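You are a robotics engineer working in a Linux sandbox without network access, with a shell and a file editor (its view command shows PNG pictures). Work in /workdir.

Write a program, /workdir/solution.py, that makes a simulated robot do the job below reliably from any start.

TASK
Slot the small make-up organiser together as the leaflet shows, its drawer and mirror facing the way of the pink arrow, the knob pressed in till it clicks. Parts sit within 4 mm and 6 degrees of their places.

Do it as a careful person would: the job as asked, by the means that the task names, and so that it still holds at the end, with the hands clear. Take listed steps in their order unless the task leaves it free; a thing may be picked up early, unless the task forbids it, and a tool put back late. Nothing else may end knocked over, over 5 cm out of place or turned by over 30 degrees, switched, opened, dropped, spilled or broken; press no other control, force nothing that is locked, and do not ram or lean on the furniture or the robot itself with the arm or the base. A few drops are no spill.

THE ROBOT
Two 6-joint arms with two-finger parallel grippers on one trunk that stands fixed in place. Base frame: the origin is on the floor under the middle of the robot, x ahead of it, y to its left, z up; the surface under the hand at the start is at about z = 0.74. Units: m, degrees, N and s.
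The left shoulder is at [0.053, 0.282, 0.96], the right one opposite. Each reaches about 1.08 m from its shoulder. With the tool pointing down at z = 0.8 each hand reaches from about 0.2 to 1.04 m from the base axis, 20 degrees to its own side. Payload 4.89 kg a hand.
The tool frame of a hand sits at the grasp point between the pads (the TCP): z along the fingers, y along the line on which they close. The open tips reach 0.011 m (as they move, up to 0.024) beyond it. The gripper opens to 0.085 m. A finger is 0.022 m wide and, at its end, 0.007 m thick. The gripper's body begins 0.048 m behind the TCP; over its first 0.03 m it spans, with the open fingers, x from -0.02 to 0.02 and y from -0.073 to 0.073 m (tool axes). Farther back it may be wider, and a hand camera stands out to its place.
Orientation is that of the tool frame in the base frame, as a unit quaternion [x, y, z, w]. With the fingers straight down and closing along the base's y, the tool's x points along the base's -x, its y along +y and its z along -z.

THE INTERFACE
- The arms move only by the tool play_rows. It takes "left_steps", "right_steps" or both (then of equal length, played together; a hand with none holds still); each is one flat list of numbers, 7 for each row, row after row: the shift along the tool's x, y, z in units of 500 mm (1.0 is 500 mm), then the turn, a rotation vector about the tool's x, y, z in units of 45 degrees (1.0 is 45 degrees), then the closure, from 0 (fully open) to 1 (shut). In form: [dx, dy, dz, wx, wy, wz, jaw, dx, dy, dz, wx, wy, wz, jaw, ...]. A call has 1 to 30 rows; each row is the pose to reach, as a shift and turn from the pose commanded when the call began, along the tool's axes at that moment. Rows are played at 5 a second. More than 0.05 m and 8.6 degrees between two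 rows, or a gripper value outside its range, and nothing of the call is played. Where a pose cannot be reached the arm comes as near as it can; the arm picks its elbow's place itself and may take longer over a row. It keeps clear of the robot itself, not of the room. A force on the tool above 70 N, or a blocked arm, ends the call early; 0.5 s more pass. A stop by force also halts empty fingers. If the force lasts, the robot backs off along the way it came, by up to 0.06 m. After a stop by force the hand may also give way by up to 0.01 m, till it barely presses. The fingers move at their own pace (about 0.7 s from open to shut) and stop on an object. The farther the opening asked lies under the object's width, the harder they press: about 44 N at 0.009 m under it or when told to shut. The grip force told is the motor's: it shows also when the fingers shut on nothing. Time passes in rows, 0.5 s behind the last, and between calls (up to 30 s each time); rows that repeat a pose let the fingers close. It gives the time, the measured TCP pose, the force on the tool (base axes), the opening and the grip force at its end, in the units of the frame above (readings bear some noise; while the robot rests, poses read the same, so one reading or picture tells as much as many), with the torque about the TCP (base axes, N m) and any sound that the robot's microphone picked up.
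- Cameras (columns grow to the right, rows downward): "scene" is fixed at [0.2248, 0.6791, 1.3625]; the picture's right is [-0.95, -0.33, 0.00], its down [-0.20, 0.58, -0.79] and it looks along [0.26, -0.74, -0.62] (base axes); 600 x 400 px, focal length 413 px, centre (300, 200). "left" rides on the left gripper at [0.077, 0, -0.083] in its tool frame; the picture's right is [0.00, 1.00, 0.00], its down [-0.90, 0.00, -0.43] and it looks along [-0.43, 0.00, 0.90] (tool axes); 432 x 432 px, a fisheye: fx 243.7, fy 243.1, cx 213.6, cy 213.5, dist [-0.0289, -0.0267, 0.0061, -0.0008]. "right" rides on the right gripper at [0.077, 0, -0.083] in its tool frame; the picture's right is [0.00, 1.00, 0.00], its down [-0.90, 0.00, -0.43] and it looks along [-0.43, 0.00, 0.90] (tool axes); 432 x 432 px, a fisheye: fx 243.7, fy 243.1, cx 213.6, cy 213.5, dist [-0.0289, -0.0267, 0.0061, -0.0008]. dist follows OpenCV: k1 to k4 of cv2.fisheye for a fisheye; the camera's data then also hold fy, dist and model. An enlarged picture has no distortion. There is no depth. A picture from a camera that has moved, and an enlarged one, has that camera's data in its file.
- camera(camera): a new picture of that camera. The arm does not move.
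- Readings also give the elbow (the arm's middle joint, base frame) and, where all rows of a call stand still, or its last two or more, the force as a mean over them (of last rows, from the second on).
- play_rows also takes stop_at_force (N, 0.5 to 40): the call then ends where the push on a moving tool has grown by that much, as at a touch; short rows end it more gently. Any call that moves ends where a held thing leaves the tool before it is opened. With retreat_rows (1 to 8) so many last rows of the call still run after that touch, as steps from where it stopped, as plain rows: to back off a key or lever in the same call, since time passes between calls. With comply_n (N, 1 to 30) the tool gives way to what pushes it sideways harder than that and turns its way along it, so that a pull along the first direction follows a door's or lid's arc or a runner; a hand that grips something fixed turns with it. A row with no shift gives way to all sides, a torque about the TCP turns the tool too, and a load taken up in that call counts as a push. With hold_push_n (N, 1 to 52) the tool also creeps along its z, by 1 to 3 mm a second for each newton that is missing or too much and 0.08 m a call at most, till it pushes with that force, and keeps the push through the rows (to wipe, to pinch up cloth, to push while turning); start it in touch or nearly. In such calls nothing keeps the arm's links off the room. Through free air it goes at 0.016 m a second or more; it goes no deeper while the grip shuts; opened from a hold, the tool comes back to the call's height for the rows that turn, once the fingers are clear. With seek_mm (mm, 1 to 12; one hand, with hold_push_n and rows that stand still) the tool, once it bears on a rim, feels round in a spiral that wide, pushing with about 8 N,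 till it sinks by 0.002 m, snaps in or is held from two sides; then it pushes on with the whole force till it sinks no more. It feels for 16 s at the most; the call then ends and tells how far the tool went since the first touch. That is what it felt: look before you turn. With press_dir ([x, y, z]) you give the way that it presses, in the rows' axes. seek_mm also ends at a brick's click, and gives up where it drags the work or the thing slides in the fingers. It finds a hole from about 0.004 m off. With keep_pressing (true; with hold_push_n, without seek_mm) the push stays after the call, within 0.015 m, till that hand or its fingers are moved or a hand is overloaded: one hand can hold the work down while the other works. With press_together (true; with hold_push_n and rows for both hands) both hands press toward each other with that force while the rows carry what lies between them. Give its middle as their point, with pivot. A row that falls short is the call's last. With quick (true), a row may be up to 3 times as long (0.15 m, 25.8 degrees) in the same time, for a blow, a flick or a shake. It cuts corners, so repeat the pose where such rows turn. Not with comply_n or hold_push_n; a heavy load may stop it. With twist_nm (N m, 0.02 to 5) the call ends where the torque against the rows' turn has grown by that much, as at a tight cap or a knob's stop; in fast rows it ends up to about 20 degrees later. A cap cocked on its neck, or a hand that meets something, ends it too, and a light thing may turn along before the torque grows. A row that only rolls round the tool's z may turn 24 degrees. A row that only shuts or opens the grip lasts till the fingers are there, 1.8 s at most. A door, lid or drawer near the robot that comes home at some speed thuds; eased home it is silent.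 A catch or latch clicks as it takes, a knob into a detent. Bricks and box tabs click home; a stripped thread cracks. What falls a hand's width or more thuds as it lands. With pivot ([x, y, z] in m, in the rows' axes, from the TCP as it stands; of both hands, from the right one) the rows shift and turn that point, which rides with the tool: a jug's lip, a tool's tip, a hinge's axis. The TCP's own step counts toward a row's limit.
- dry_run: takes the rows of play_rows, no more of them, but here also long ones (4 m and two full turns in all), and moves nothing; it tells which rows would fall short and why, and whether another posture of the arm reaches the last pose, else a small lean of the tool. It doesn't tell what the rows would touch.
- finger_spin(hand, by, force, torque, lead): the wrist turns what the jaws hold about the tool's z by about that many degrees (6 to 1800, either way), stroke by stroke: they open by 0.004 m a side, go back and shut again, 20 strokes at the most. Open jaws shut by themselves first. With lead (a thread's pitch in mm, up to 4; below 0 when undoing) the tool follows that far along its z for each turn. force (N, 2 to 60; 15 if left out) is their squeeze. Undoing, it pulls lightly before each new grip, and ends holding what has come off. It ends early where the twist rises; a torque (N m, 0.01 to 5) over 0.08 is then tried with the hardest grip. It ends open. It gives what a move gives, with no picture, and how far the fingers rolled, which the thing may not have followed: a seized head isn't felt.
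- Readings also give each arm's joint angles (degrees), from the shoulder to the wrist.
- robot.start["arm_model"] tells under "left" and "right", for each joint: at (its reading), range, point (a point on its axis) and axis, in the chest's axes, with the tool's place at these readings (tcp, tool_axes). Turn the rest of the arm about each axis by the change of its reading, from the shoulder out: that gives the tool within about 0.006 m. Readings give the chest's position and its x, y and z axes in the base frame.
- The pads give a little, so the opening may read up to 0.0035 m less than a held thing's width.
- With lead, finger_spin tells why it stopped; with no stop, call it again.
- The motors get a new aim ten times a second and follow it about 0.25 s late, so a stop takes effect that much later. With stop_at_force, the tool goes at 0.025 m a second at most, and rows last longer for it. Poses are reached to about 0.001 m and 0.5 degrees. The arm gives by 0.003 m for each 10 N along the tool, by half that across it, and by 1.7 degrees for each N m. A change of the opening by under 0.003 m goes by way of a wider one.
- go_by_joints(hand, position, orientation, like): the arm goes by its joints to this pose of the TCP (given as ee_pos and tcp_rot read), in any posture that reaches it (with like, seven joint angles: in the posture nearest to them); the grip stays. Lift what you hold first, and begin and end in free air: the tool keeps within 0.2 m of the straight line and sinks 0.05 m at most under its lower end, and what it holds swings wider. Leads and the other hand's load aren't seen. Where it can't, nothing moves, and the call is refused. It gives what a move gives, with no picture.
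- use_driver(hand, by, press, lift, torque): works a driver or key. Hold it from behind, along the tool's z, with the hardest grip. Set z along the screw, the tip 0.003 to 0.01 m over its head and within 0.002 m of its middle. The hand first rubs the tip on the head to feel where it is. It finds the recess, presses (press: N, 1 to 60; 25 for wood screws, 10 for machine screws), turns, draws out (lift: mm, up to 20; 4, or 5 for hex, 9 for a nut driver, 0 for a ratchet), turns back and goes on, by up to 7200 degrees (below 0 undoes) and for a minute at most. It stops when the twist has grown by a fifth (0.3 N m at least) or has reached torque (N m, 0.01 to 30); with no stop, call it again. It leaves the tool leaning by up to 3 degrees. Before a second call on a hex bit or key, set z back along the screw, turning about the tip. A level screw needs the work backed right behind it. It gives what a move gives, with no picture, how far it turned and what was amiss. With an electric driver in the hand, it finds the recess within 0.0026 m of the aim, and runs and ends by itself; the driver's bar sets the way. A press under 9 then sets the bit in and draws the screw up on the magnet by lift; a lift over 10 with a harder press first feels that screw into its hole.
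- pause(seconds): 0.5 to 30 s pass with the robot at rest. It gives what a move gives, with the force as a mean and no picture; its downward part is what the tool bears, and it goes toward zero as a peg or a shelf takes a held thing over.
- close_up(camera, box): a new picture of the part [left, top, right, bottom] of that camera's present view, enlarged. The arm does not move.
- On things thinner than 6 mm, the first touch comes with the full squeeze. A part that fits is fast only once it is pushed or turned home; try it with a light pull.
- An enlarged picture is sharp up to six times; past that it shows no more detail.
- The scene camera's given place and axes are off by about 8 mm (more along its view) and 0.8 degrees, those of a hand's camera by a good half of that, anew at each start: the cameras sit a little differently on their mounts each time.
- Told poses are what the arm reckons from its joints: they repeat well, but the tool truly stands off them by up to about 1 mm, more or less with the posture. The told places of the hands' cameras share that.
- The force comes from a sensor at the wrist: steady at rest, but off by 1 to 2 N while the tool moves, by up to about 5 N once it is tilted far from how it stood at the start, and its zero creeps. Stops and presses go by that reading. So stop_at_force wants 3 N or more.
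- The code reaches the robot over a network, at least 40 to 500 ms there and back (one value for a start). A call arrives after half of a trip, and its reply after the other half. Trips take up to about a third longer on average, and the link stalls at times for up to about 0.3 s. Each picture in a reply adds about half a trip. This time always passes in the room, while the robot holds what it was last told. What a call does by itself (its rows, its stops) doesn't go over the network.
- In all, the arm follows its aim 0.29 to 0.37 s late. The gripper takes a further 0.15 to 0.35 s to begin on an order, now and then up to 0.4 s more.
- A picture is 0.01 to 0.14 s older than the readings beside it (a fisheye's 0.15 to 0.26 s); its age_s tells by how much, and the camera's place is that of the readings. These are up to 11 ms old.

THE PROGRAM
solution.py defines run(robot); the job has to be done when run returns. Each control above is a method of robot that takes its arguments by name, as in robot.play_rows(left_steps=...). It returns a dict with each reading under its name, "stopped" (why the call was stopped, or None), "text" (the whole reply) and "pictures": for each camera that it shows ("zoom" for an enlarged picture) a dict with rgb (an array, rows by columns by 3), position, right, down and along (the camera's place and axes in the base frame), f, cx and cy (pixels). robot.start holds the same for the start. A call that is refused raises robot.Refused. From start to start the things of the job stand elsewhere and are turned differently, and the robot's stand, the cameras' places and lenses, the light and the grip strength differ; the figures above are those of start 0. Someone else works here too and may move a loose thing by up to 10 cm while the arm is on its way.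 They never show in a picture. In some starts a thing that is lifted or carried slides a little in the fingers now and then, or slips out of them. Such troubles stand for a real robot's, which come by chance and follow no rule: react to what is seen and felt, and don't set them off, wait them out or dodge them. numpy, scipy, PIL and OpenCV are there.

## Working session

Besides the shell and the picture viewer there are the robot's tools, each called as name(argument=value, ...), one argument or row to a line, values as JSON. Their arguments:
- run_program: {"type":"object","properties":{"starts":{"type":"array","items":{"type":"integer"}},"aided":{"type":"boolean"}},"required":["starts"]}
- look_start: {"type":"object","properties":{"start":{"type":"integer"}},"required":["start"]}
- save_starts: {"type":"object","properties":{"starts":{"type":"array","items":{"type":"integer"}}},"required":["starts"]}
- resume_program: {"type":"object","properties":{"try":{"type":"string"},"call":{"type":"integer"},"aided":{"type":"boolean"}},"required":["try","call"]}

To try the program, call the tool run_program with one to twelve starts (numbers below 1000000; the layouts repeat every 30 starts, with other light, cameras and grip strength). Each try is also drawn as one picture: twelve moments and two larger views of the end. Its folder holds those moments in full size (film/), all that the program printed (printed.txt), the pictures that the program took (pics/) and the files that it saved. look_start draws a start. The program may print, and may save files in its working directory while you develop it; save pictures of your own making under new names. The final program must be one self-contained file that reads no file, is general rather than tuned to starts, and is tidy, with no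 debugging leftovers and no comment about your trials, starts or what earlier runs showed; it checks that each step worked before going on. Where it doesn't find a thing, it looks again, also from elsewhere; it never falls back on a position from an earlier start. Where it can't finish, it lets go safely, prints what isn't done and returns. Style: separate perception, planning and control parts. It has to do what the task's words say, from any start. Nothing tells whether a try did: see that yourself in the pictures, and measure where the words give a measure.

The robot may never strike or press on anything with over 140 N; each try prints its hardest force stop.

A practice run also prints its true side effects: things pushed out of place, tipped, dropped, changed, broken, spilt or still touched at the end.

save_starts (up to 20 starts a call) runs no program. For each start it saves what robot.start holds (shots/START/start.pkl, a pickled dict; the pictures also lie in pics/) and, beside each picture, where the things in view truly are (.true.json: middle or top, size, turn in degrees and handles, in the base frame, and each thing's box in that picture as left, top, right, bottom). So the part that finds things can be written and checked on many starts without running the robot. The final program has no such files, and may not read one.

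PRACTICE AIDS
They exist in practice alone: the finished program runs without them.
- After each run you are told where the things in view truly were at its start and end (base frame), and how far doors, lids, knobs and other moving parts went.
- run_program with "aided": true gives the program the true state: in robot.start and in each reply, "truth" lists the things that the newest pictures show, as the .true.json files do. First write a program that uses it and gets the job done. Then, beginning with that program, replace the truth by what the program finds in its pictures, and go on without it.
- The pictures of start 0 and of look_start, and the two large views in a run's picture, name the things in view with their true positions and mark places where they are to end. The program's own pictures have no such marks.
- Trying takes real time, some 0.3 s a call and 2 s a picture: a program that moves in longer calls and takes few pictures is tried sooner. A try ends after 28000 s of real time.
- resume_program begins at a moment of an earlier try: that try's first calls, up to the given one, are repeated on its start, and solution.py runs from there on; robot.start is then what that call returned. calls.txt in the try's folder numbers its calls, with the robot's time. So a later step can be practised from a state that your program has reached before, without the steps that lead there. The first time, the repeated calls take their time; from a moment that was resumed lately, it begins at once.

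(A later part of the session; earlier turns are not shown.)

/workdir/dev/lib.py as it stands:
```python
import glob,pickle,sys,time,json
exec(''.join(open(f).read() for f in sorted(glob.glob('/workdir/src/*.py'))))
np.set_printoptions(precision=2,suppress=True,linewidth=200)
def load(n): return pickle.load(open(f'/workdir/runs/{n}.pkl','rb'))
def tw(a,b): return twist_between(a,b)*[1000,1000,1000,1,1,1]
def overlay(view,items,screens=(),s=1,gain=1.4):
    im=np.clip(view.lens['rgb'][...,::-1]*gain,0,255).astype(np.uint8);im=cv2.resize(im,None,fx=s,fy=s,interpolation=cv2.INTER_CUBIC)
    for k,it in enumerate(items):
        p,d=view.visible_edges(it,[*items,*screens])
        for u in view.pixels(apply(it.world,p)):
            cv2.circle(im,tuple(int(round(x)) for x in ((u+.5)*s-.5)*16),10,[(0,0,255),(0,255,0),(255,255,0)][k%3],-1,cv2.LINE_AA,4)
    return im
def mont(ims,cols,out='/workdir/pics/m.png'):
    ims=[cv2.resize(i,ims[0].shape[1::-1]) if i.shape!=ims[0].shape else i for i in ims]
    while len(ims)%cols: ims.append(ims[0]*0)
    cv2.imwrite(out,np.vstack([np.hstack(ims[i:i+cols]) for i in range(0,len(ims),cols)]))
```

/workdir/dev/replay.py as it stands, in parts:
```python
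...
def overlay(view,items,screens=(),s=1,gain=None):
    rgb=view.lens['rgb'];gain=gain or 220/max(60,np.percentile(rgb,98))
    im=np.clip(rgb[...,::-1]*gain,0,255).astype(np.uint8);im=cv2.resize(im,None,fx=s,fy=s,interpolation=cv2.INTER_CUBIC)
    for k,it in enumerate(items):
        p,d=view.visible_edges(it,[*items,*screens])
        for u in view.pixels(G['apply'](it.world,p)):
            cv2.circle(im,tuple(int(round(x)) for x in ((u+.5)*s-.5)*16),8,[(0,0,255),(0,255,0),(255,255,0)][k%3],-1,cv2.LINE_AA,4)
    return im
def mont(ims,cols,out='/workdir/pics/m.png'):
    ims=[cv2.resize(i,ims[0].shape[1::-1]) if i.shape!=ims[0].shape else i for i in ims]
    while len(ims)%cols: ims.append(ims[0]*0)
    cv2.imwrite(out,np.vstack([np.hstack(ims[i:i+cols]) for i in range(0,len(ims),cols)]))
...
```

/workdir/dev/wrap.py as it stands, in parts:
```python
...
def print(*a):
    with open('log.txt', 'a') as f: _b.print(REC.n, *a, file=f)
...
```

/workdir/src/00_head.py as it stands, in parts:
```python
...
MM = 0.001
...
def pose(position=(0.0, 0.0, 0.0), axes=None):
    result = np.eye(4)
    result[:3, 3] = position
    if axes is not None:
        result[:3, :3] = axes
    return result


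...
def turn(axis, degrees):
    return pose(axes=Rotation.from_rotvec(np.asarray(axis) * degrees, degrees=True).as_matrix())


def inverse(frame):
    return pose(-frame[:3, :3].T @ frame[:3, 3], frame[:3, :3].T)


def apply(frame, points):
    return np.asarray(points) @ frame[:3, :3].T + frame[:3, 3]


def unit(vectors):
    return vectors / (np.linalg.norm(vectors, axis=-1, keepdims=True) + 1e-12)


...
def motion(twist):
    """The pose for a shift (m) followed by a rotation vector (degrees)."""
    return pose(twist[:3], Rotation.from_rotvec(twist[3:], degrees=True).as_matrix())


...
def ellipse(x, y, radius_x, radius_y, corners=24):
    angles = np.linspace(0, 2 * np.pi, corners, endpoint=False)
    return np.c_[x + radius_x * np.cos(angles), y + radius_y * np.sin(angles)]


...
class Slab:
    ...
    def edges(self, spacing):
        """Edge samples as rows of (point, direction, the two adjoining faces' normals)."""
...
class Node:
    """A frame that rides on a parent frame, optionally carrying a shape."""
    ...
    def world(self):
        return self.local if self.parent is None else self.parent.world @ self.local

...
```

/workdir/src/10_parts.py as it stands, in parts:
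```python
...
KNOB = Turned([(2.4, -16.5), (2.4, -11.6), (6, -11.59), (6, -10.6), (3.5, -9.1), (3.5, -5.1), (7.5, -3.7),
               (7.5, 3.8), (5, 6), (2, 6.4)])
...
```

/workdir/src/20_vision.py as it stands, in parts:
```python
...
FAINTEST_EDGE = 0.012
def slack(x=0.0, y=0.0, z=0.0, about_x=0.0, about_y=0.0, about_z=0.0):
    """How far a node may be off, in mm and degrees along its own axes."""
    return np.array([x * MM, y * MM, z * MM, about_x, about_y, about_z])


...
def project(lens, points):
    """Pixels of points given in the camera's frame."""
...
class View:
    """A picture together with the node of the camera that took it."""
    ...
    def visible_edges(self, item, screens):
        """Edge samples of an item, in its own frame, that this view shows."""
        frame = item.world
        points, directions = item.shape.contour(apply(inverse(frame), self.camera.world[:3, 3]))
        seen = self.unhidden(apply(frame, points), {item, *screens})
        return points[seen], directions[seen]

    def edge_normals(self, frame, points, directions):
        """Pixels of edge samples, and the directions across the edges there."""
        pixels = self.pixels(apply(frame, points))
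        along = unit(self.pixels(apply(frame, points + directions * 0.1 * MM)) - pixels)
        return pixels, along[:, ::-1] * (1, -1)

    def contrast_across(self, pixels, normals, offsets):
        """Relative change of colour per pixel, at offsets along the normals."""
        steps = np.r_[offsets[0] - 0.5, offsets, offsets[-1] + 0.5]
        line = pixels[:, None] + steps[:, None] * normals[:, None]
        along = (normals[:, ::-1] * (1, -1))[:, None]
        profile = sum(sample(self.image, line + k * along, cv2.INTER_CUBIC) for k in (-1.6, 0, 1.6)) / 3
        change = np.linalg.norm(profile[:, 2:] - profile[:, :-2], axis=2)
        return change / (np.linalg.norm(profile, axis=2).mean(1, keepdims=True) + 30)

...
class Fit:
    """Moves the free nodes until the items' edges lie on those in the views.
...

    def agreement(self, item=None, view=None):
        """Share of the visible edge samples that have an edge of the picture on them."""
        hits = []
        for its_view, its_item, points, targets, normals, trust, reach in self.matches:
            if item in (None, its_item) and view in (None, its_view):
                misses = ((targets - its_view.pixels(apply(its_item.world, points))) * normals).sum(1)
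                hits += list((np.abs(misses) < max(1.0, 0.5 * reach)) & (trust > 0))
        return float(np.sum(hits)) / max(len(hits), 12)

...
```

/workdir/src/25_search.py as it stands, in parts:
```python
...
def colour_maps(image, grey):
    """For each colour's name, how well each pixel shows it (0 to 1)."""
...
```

```bash
cd /workdir; cut -c1-420 runs/011_start13/log.txt | tr -s ' '
```

```text
4 search floor 0.9 0.84 [485.9 36.5 750.0 yaw -90.8 tilt 0.0]
11 mount [ 0.15 2.88 -8.3 -0.05 -0.29 -0.01 2.55 1.48 0. -0.01] 1.37
19 mount [-3.15 0.29 5.16 -0.11 -0.02 0. -0.13 0.46 0. 0.69] 1.44
22 search wide rack 0.58 0.85 [566.8 295.7 740.0 yaw -84.7 tilt 0.0]
24 search cover 0.86 0.85 [396.2 262.6 740.0 yaw -11.5 tilt 0.0]
27 search narrow rack 0.74 0.53 [641.7 -170.4 740.0 yaw -96.1 tilt 0.0]
29 search narrow rack 0.75 0.59 [645.4 -169.6 740.0 yaw -95.5 tilt 0.0]
31 search long rack 0.8 0.88 [668.7 74.8 740.0 yaw -71.2 tilt 0.0]
33 search drawer 0.76 0.74 [424.0 -168.9 740.0 yaw -107.0 tilt 0.0]
35 search knob holder 0.9 0.89 [376.2 -23.8 740.0 yaw -0.4 tilt 0.0]
36 spot 0.82 [353.5 96.4 754.0 yaw 116.0 tilt 0.0]
37 spot 0.8 [353.5 102.4 754.0 yaw 29.0 tilt 0.0]
37 == checkpoint call 37 t=55.3 survey
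38 {'stopped': None, 'text': 'every row is in reach', 'every row is in reach': '', 'pictures': {}}
39 {'stopped': None, 'text': "right hand would fall short: row 2 (row 2: the arm would meet the robot's body; short by 0.04 m and 0.0 degrees; no clear posture reaches the last pose from here)", 'right hand would fall short': "row 2 (row 2: the arm would meet the robot's body; short by 0.04 m and 0.0 degrees; no clear posture reaches the last pose from here)", 'pictures': {}}
40 {'stopped': None, 'text': 'every row is in reach', 'every row is in reach': '', 'pictures': {}}
45 --- first tall wall left
47 track wide rack 0.89 [ 0.34 -0.28 -0.01]
47 in rack 0.93 [0.04 0.1 0. 0.05 0. 0. ]
50 grip 0.0052 [0.5 0.2 0.3] [ 0.63 -0.17 0.31 -0.02 -0.25 -0.19]
54 measure [0.81, 0.86, 0.87, 0.91] floor [ 0.25 -0.08 -0.11 -0.15] part [-0.39 -0.03 0.76 0.12 0.25 0.05]
56 down [-0.33 0.16 10.79 -0.23 0.03 -0.06] -> [-0.03 -0.13 0.89 -0.23 0.03 -0.06] True [0.2 0.4 0.9]
60 measure [0.83, 0.88, 0.87, 0.84] floor [ 0.17 -0.09 -0.15 -0.05] part [ 0.08 -0.18 0.41 -0.07 -0. 0.06]
60 == checkpoint call 60 t=98.4 first tall wall
60 --- second tall wall left
62 track wide rack 0.92 [-0.04 -0.5 0.04]
62 in rack 0.93 [ 0.03 0.11 0. -0.04 -0. -0.05]
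65 grip 0.0049 [ 0.3 0.2 -0.2] [-0.49 0.19 -0.29 0.29 0.02 0.36]
69 measure [0.82, 0.84, 0.72, 0.35] floor [-0.08 0.46 -0.11 0.05] part [ 1.51 -0.06 -3.1 0.1 -1.17 0.09]
71 down [ 4.5 -1.09 17.93 -0.35 -0.47 0.09] -> [ 5.34 -0.46 16.96 -0.46 -0.7 0.09] True [ 0.2 0.1 -0.5]
74 measure [0.81, 0.83, 0.86, 0.7] floor [ 0.21 0.2 0.25 -0.02] part [-1.56 -0.04 -3.45 -0.02 0.47 0.12]
76 down [ 1.12 -0.22 12.75 -0.04 -0.12 0.23] -> [ 0.62 -0.22 4.25 -0.04 -0.12 0.23] True [0.2 0.2 0.7]
79 measure [0.75, 0.84, 0.87, 0.9] floor [ 0.01 0.09 -0.05 -0. ] part [-0.37 0.14 -3.74 0.08 0.22 -0.02]
81 down [ 0.16 0.08 11.41 0.05 0.1 -0.24] -> [-0.24 -0.22 0.61 0.05 0.1 -0.24] True [0. 0.4 0.8]
85 measure [0.82, 0.83, 0.86, 0.85] floor [-0.06 0.06 0.01 0.02] part [ 0.1 -0.03 0.42 -0.03 -0.04 -0.06]
85 == checkpoint call 85 t=132.2 second tall wall
85 --- first low side left
87 track wide rack 0.91 [-0.26 0.18 -0.03]
87 in rack 0.96 [-0.08 -0.27 0. -0.1 -0. -0.05]
90 grip 0.0052 [0.4 0. 0.1] [ 0.1 0.15 0.01 -0.09 -0.16 0.08]
94 measure [0.38, 0.33, 0.77, 0.49] floor [-1.24 0.61 -0.15 0.33] part [-1.68 -0.53 0.83 0.19 1.28 -0.16]
96 down [ 3.95 0.8 31.41 1.67 -1.36 0.01] -> [ 5.3 1.39 31.59 2.02 -1.59 0.01] True [-1.5 1.6 5.1]
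99 measure [0.33, 0.31, 0.83, 0.55] floor [-0.16 -0.23 -0.2 -0.06] part [-2.32 -0.4 -0.72 -0.07 1.07 0.08]
101 down [ 2.48 -1.18 30.65 0.58 -0.64 -0.09] -> [ 2.28 -1.31 30.75 0.47 -0.65 -0.09] True [0.3 1.1 1.6]
104 measure [0.39, 0.25, 0.79, 0.53] floor [0.01 0.87 0.1 0.04] part [ 0.45 0.17 -2.3 -0.01 0.53 -0.12]
106 down [-0.03 -1.15 27.84 -0.01 0.01 0.08] -> [-0.03 -1.05 27.94 -0.01 0.01 0.08] True [0.5 0.3 0.9]
109 measure [0.47, 0.26, 0.78, 0.57] floor [-0.4 -0.08 -0.36 0.47] part [-0.68 -0. -1.34 -0. 0.62 -0.14]
111 down [-1.32 -0.85 26.97 -0.02 0.62 -0.18] -> [-1.21 -0.86 27.07 -0.14 0.62 -0.06] True [0.3 0.5 0.5]
112 Traceback (most recent call last):
 File "solution.py", line 1194, in run
 try: main(REC, restore(REC) if RESUME else Job(REC))
 ~~~~^^^^^^^^^^^^^^^^^^^^^^^^^^^^^^^^^^^^^^^^^^^
 File "solution.py", line 1212, in main
 job.insert(h,part,job.pick(h,part));job.done.append(part);checkpoint(job,part.name)
 ~~~~~~~~~~^^^^^^^^^^^^^^^^^^^^^^^^^
 File "solution.py", line 1136, in insert
 raise Trouble("it does not go in")
<run_path>.Trouble: it does not go in

112 == end call 112 t=168.3 real 299 cpu 11
```

```bash
cd /workdir && for s in 9 15 22; do echo "#### $s"; grep -E "search|spot|  !" runs/011_start$s/log.txt | cut -c1-200 | tr -s ' '; sed -n '/--- back/,$p' runs/011_start$s/log.txt | grep -v -E "^ |search|  !" | cut -c1-200 | tr -s ' '; done; sed -n '/first divider/,/--- back/p' runs/011_start22/log.txt | grep -E "measure|down" | cut -c1-200 | tr -s ' '
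```

```text
#### 9
4 search floor 0.91 0.81 [416.7 -13.6 750.0 yaw -86.0 tilt 0.0]
22 search wide rack 0.46 0.91 [566.4 226.7 740.0 yaw -96.7 tilt 0.0]
24 search cover 0.85 0.93 [366.2 197.0 740.0 yaw 86.6 tilt 0.0]
27 search narrow rack 0.76 0.91 [478.2 -212.2 740.0 yaw -93.7 tilt 0.0]
29 search long rack 0.87 0.91 [569.8 -11.0 740.0 yaw 95.7 tilt 0.0]
31 search drawer 0.49 0.65 [285.0 -226.8 740.0 yaw -82.5 tilt 0.0]
33 search knob holder 0.86 0.96 [275.1 -77.2 740.0 yaw 0.5 tilt 0.0]
34 spot 0.72 [320.9 -5.3 754.0 yaw -161.0 tilt 0.0]
35 spot 0.76 [317.9 -5.3 754.0 yaw 13.0 tilt 0.0]
187 ! t=376.1 right hand out of reach, approached as far as the arm can: row 2 (row 2: the arm would meet the robot's body; short by 0.003 m and 0.0 degrees)
164 --- back left
168 track long rack 0.95 [-0.37 -0.44 -0.6 ]
168 in rack 0.98 [-0.39 0.01 0. -0. 0. -0. ]
171 grip 0.0048 [0.9 0.4 1.2] [ 0.24 -0.1 -0.19 0.23 0.25 -0.11]
176 measure [0.84, 0.63, 0.94, 0.97] floor [-0.21 -0.42 0.77 -0.53] part [ 1.92 0.29 1.74 -0.1 -0.26 -0. ]
178 down [-0.06 -0.04 81.21 -0.05 -0.28 -0.14] -> [-0.18 0.07 1.19 -0.19 0.21 -0.14] True [0.6 0.2 2.3]
182 measure [0.92, 0.68, 0.98, 0.89] floor [-0.51 -0.08 0.47 -0.05] part [-0.64 -0.33 0.5 -0.22 -0.01 -0.1 ]
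182 == checkpoint call 182 t=363.1 back
182 --- drawer right
185 track drawer 0.87 [-1.51 0.68 -0.31]
187 Traceback (most recent call last):
<run_path>.Trouble: the right arm did not get where it was sent

187 == end call 187 t=376.1 real 552 cpu 17
#### 15
4 search floor 0.89 0.49 [399.2 43.1 750.0 yaw -89.9 tilt 0.0]
6 search floor 0.89 0.5 [402.8 36.1 750.0 yaw -89.7 tilt 0.0]
9 search floor 0.9 0.83 [396.5 42.5 750.0 yaw -89.8 tilt 0.0]
27 search wide rack 0.56 0.87 [522.5 274.1 740.0 yaw -78.0 tilt 0.0]
29 search cover 0.83 0.8 [283.6 275.3 740.0 yaw 131.7 tilt 0.0]
32 search narrow rack 0.78 0.9 [499.4 -163.2 740.0 yaw -88.6 tilt 0.0]
34 search long rack 0.78 0.92 [568.4 29.5 740.0 yaw -114.0 tilt 0.0]
36 search drawer 0.52 0.72 [321.0 -153.6 740.0 yaw -100.6 tilt 0.0]
38 search knob holder 0.9 0.87 [276.0 -25.2 740.0 yaw -0.2 tilt 0.0]
39 spot 0.73 [504.4 75.3 754.0 yaw 71.0 tilt 0.0]
40 spot 0.8 [504.4 72.3 754.0 yaw 29.0 tilt 0.0]
210 ! t=375.7 left hand out of reach, approached as far as the arm can: row 7 (row 7: the arm would meet the robot's body; short by 0.003 m and 0.0 degrees)
174 --- back right
176 track long rack 0.84 [-0.75 -0.96 0.05]
176 in rack 0.87 [ 0.12 -0.12 0. -0.09 -0. 0. ]
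179 grip 0.0049 [0.6 0. 0.7] [ 0.04 -0.37 0.01 0.19 0.06 0.05]
183 measure [0.9, 0.7, 0.91, 0.96] floor [ 0.24 -0.14 0.19 0.1 ] part [ 0.8 -0.14 1.13 -0.03 -0.16 -0.12]
185 down [ 0.09 -0.2 81.49 -0.14 -0.23 -0.22] -> [-0.06 -0.32 1.59 -0.06 0.17 0.18] True [ 0.2 -1. 0.4]
189 measure [0.91, 0.69, 0.95, 0.93] floor [-0.35 -0.29 0.06 0.09] part [ 0.26 0.09 0.67 -0.03 0.08 -0.01]
189 == checkpoint call 189 t=328.4 back
189 --- drawer right
191 track drawer 0.78 [ 1.06 0.89 -0.11]
194 grip 0.0049 [0. 0.4 1. ] [-0.5 0.25 0.11 0.03 0.32 -0.22]
198 measure [0.84, 0.63, 0.82, 0.8] floor [ 0.14 0.11 -0.06 0.17] part [ 1.04 -0.14 1.25 0.07 -0.42 -0.07]
201 down [ 0.65 0.87 143.36 0.23 -0.23 -0.27] -> [ 0.12 -0.44 1.49 0.07 -0.07 -0.11] True [0.6 0. 0.7]
205 measure [0.7, 0.69, 0.69, 0.45] floor [-0.26 -0.16 -0.35 0.03] part [-0.77 -0.24 1.21 0.09 0.42 0.27]
205 == checkpoint call 205 t=361.6 drawer
205 --- cover left
208 track cover 0.85 [-0.61 -0.57 -0.11]
210 Traceback (most recent call last):
<run_path>.Trouble: the left arm did not get where it was sent

210 == end call 210 t=375.7 real 605 cpu 21
#### 22
4 search floor 0.92 0.84 [455.6 51.3 750.0 yaw -92.2 tilt 0.0]
22 search wide rack 0.74 0.92 [516.7 279.4 740.0 yaw -91.2 tilt 0.0]
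24 search cover 0.85 0.82 [350.1 340.3 740.0 yaw -168.2 tilt 0.0]
27 search narrow rack 0.78 0.93 [524.4 -164.0 740.0 yaw -83.9 tilt 0.0]
29 search long rack 0.89 0.81 [613.5 42.8 740.0 yaw 91.9 tilt 0.0]
31 search drawer 0.72 0.65 [347.3 -181.9 740.0 yaw -94.8 tilt 0.0]
33 search knob holder 0.91 0.82 [325.3 -25.4 740.0 yaw 0.2 tilt 0.0]
34 spot 0.81 [558.7 40.2 754.0 yaw 20.0 tilt 0.0]
35 spot 0.85 [558.7 46.2 754.0 yaw 21.0 tilt 0.0]
175 --- back right
177 track long rack 0.98 [-1.26 -0.74 0.19]
177 in rack 0.99 [ 0.12 -0.21 0. -0.23 -0. -0.01]
180 grip 0.0049 [-0.2 -0.2 -0.2] [ 0.06 0.5 0.21 0.07 -0. 0.13]
185 measure [0.78, 0.71, 0.93, 0.96] floor [ 0.72 0.48 -0.18 0.24] part [ 0.45 0.06 0.97 0. -0.08 0.24]
187 down [-0.06 0.17 81.23 0. -0.08 0.04] -> [-0.36 -0.37 0.83 -0.08 -0. 0.04] True [0.1 0.3 0.1]
191 measure [0.9, 0.57, 0.97, 0.74] floor [-0.11 -0.49 -0.04 0.06] part [ 0.38 0.01 2.55 0.13 -0.79 0.08]
191 == checkpoint call 191 t=347.4 back
191 --- drawer right
193 track drawer 0.83 [-1.08 0.03 0.32]
195 Traceback (most recent call last):
<run_path>.Trouble: the fingers met something

195 == end call 195 t=356.1 real 547 cpu 18
114 measure [0.82, 0.62, 0.98, 0.94] floor [-0.06 0.49 -0.35 0.6 ] part [ 0.61 -0.01 1.31 -0.03 -0.23 0.08]
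116 down [ 0.61 0.69 88.29 0.03 -0.11 -0.02] -> [-0.32 0.11 1.59 0.03 -0.11 -0.02] True [ 0.3 -0.2 1.4]
120 measure [0.62, 0.67, 0.97, 0.91] floor [-0.03 0.25 -0.72 0.04] part [ 0.05 -0.26 0.99 0.04 -0.07 0.23]
129 measure [0.71, 0.69, 0.98, 0.45] floor [-0.1 -1.39 -0.29 -0.05] part [ 0.73 -0.02 2.25 0.02 0.23 0.06]
131 down [ 0.2 0.19 88.65 0.12 0.21 0.05] -> [-0.07 0.18 2.25 0.12 0.21 0.05] True [ 0.2 -0.3 1.3]
134 measure [0.44, 0.67, 0.96, 0.9] floor [-0.34 -0.12 -0.54 -0. ] part [-0.44 -0.01 -1.1 -0.04 -0.06 0.09]
136 down [ 0.15 0.09 89.68 -0.21 -0. 0.06] -> [ 0.04 0.33 1.28 -0.21 -0. 0.06] True [0.5 0.2 1.2]
140 measure [0.65, 0.63, 0.96, 0.87] floor [ 0.17 -0.26 -0.66 0.08] part [-0.11 0.57 1.5 0. -0.06 0.36]
149 measure [0.53, 0.69, 0.89, 0.92] floor [-0.5 1.24 -0.54 -0.29] part [ 0.2 0.05 0.98 -0. 0.56 0.06]
151 down [-0.39 0.62 66.8 0.28 0.17 0.26] -> [ 0.35 -0.36 1.1 0.12 0.17 -0.31] True [1. 0.3 0.9]
155 measure [0.69, 0.71, 0.91, 0.94] floor [ 0.11 0.17 -0.61 -0.07] part [ 0.03 -0.49 0.77 0.01 0.08 -0.07]
164 measure [0.69, 0.64, 0.87, 0.91] floor [-0.03 -0.51 -0.84 0.05] part [ 0.15 0.05 -0.12 -0.03 -0.1 0.05]
166 down [-0.14 0.15 66.75 -0.05 0.36 0.19] -> [ 0.11 0.38 8.15 0.13 -0.12 -0.3 ] True [0.1 0.3 0.2]
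169 measure [0.61, 0.73, 0.91, 0.91] floor [-0.08 0.36 -0.78 -0.2 ] part [ 0.06 -0.01 0.14 0.01 0.09 0.01]
171 down [ 0.89 -0.39 66.92 -0.12 0.06 0.32] -> [-0.01 0.11 1.02 -0.03 -0.18 0.32] True [0.1 0.3 0.1]
175 measure [0.73, 0.81, 0.96, 0.98] floor [ 0.2 -0.3 -0.74 0.06] part [-0.06 0.34 0.91 0.15 -0.04 0.78]
```

View /workdir/runs/011_start15/film.png

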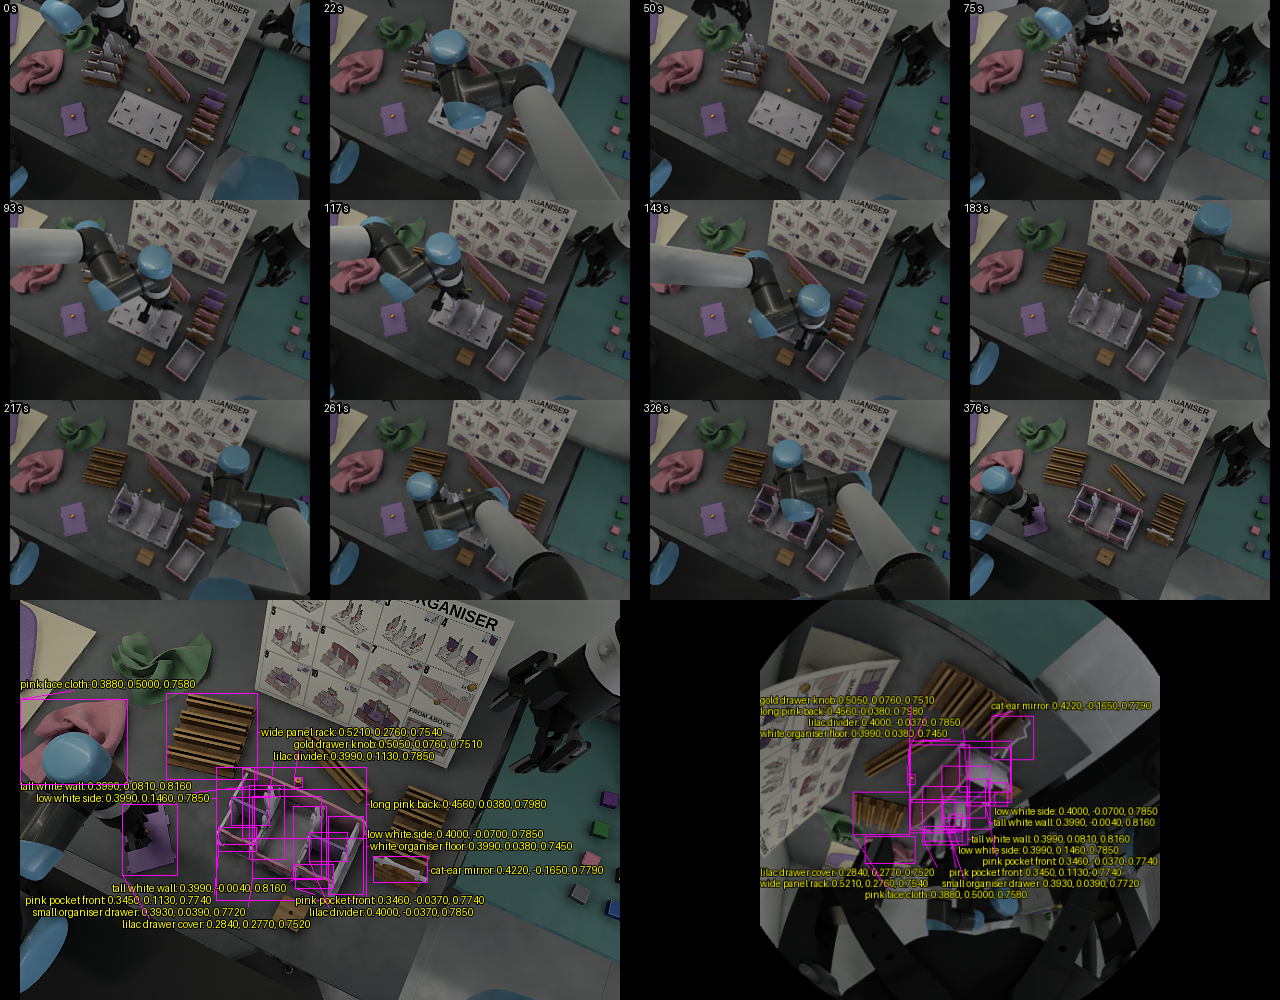

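```bash
cd /workdir
cat >> src/20_vision.py <<'EOF'


def sweep(view, items, node, room, screens, step=1.5 * MM):
    """Try a grid of poses within a node's slack, and keep the one that puts most edges on edges."""
    frame = node.world
    samples = [(inverse(frame) @ item.world, *view.visible_edges(item, [*items, *screens])) for item in items]
    points = np.vstack([apply(local, its_points) for local, its_points, _ in samples])
    directions = np.vstack([its_directions @ local[:3, :3].T for local, _, its_directions in samples])
    if len(points) < 12:
        return
    chosen = np.linspace(0, len(points) - 1, min(len(points), 240)).astype(int)
    points, (_, normals) = points[chosen], view.edge_normals(frame, points[chosen], directions[chosen])
    bins = np.round(np.arctan2(normals[:, 1], normals[:, 0]) / np.pi * 8).astype(int) % 8
    to_camera = inverse(view.camera.world) @ frame
    layers = view.edge_layers(0.6 * step * view.lens["f"] / np.linalg.norm(apply(to_camera, points.mean(0))))

    steps = np.repeat([step, np.degrees(step / np.linalg.norm(points, axis=1).mean())], 3)
    twists = np.array(list(itertools.product(*[np.arange(-(r // s), r // s + 1) * s for r, s in zip(room, steps)])))
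    scores = []
    for chunk in np.array_split(twists, len(twists) // 2000 + 1):
        axes = to_camera[:3, :3] @ Rotation.from_rotvec(chunk[:, 3:], degrees=True).as_matrix()
        pixels = project(view.lens, points @ axes.transpose(0, 2, 1) + apply(to_camera, chunk[:, None, :3]))
        cells = np.clip(pixels + 0.5, 0, len(view.image) - 1).astype(int)
        scores.append(layers[bins, cells[..., 1], cells[..., 0]].mean(1))
    remoteness = np.linalg.norm(twists / np.maximum(room, 1e-9), axis=1)
    node.local = node.local @ motion(twists[np.argmax(np.concatenate(scores) - 0.02 * remoteness)])
EOF
python3 - <<'EOF'
s=open('src/20_vision.py').read()
s=s.replace('''    def contrast_across(self''','''    def edge_layers(self, radius):
        """For eight directions, how clear an edge across it lies within a radius of each pixel."""
        slopes = np.stack([cv2.Sobel(self.image, -1, *order, scale=1 / 8) for order in ((1, 0), (0, 1))], -1)
        level = np.linalg.norm(self.image, axis=2) + 30
        contrast = np.array([np.linalg.norm(slopes @ way.astype(np.float32), axis=2) / level
                             for way in ellipse(0, 0, 1, 1, 16)[:8]])
        contrast = np.maximum(contrast - np.roll(contrast, 4, 0) - FAINTEST_EDGE / 2, 0)
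        window = np.ones((2 * int(radius) + 1,) * 2, np.uint8)
        return np.array([cv2.dilate(layer / (layer + 0.03), window) for layer in contrast])

    def contrast_across(self''')
open('src/20_vision.py','w').write(s)
EOF
cat > src/26_knob.py <<'EOF'


def axis_frame(position, axis):
    """A frame whose z is the given axis and whose y is level."""
    level = unit(np.cross(Z, axis + 1e-6 * X))
    return pose(position, np.c_[np.cross(level, axis), level, axis])


def gold_mask(view, grey, near):
    """The patch of gold that lies nearest to a point, with its highlights filled in."""
    gold = cv2.morphologyEx((colour_maps(view.image, grey)["gold"] > 0.4).astype(np.uint8),
                            cv2.MORPH_OPEN, np.ones((3, 3), np.uint8))
    scale = MM * view.lens["f"] / np.linalg.norm(near - view.camera.world[:3, 3])
    patches = [patch for patch in cv2.findContours(gold, cv2.RETR_EXTERNAL, cv2.CHAIN_APPROX_NONE)[0]
               if 100 < cv2.contourArea(patch) / scale ** 2 < 450]
    patches.sort(key=lambda patch: np.linalg.norm(patch.mean((0, 1)) - view.pixels(near)))
    return cv2.fillPoly(np.zeros_like(gold), patches[:1], 1) > 0


def fit_knob(views, grey, knob, screens):
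    """Find the knob's place and attitude in close views, and tell how well they fit."""
    masks = [gold_mask(view, grey, knob.world[:3, 3]) for view in views]
    sightings = [(view, np.argwhere(mask).mean(0)[::-1]) for view, mask in zip(views, masks) if mask.any()]
    guess = knob.world[:3, 3]
    middle = least_squares(lambda point: np.concatenate([view.pixels(point) - pixel for view, pixel in sightings]
                                                        + [(point - guess) * (10, 10, 100)]), guess).x
    axes = [Z, -Z] + [apply(turn(Z, bearing) @ turn(Y, tilt), Z) for tilt in (80, 135) for bearing in range(0, 360, 30)]
    trials = []
    for axis in axes:
        knob.local = axis_frame(middle + 2 * MM * axis, axis)
        fit = Fit(views, [knob], {knob: slack(2, 2, 2, 15, 15)}, screens, (3, 2, 1.2, 0.8))
        trials.append((fit.agreement(strict=True), knob.local))
    trials.sort(key=lambda trial: -trial[0])
    print("knob", len(sightings), [(round(a, 2), p[:3, 2].round(1).tolist()) for a, p in trials[:1] + [t for t in trials if t[1][:3, 2] @ trials[0][1][:3, 2] < 0.9][:2]], fmt(trials[0][1]))  #D
    agreement, knob.local = trials[0]
    return agreement
EOF
python3 - <<'EOF'
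s=open('/workdir/src/20_vision.py').read()
s=s.replace("def agreement(self, item=None, view=None):","def agreement(self, item=None, view=None, strict=False):").replace("& (trust > 0))","* (trust if strict else trust > 0))")
open('/workdir/src/20_vision.py','w').write(s)
EOF
cat > dev/k1.py <<'EOF'
exec(open('/workdir/dev/lib.py').read())
def fmt(p): return f"[{p[0,3]*1000:.1f} {p[1,3]*1000:.1f} {p[2,3]*1000:.1f} tilt {np.degrees(np.arccos(np.clip(p[2,2],-1,1))):.1f}]"
ims=[]
for s in (9,15,13,22):
    d=[load(f'011_start{s}/knob{k}') for k in (0,1)];vs=[View(x[0],Node(x[1])) for x in d];k=Node(d[0][3],None,KNOB)
    t=time.time();fit_knob(vs,d[0][2],k,[]);print(round(time.time()-t,1));ims+=[overlay(v,[k],s=2,gain=1.7)[216:648,216:648] for v in vs]
mont(ims,4)
EOF
python3 dev/k1.py; cp pics/m.png pics/m2.png; python3 dev/replay.py 011_start22:185,191 big | tail -1
```

```text
knob 2 [(0.68, [-0.5, 0.4, -0.7]), (0.51, [-0.1, 0.9, 0.3]), (0.48, [0.3, -0.1, 1.0])] [318.7 -2.3 748.5 tilt 138.6]
1.2
knob 2 [(0.63, [-0.0, -0.0, -1.0]), (0.55, [-0.1, 0.0, 1.0]), (0.41, [-0.5, -0.4, -0.8])] [504.4 74.2 746.2 tilt 179.6]
1.2
knob 2 [(0.79, [0.0, 0.0, 1.0]), (0.6, [0.0, -0.1, -1.0]), (0.44, [0.0, -0.7, -0.7])] [352.1 100.0 758.3 tilt 0.8]
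1.2
knob 2 [(0.65, [-0.0, -0.0, 1.0]), (0.46, [-0.6, 0.4, -0.7]), (0.43, [-0.1, 0.1, -1.0])] [559.0 41.6 757.8 tilt 2.5]
1.2
191 --- drawer right
```

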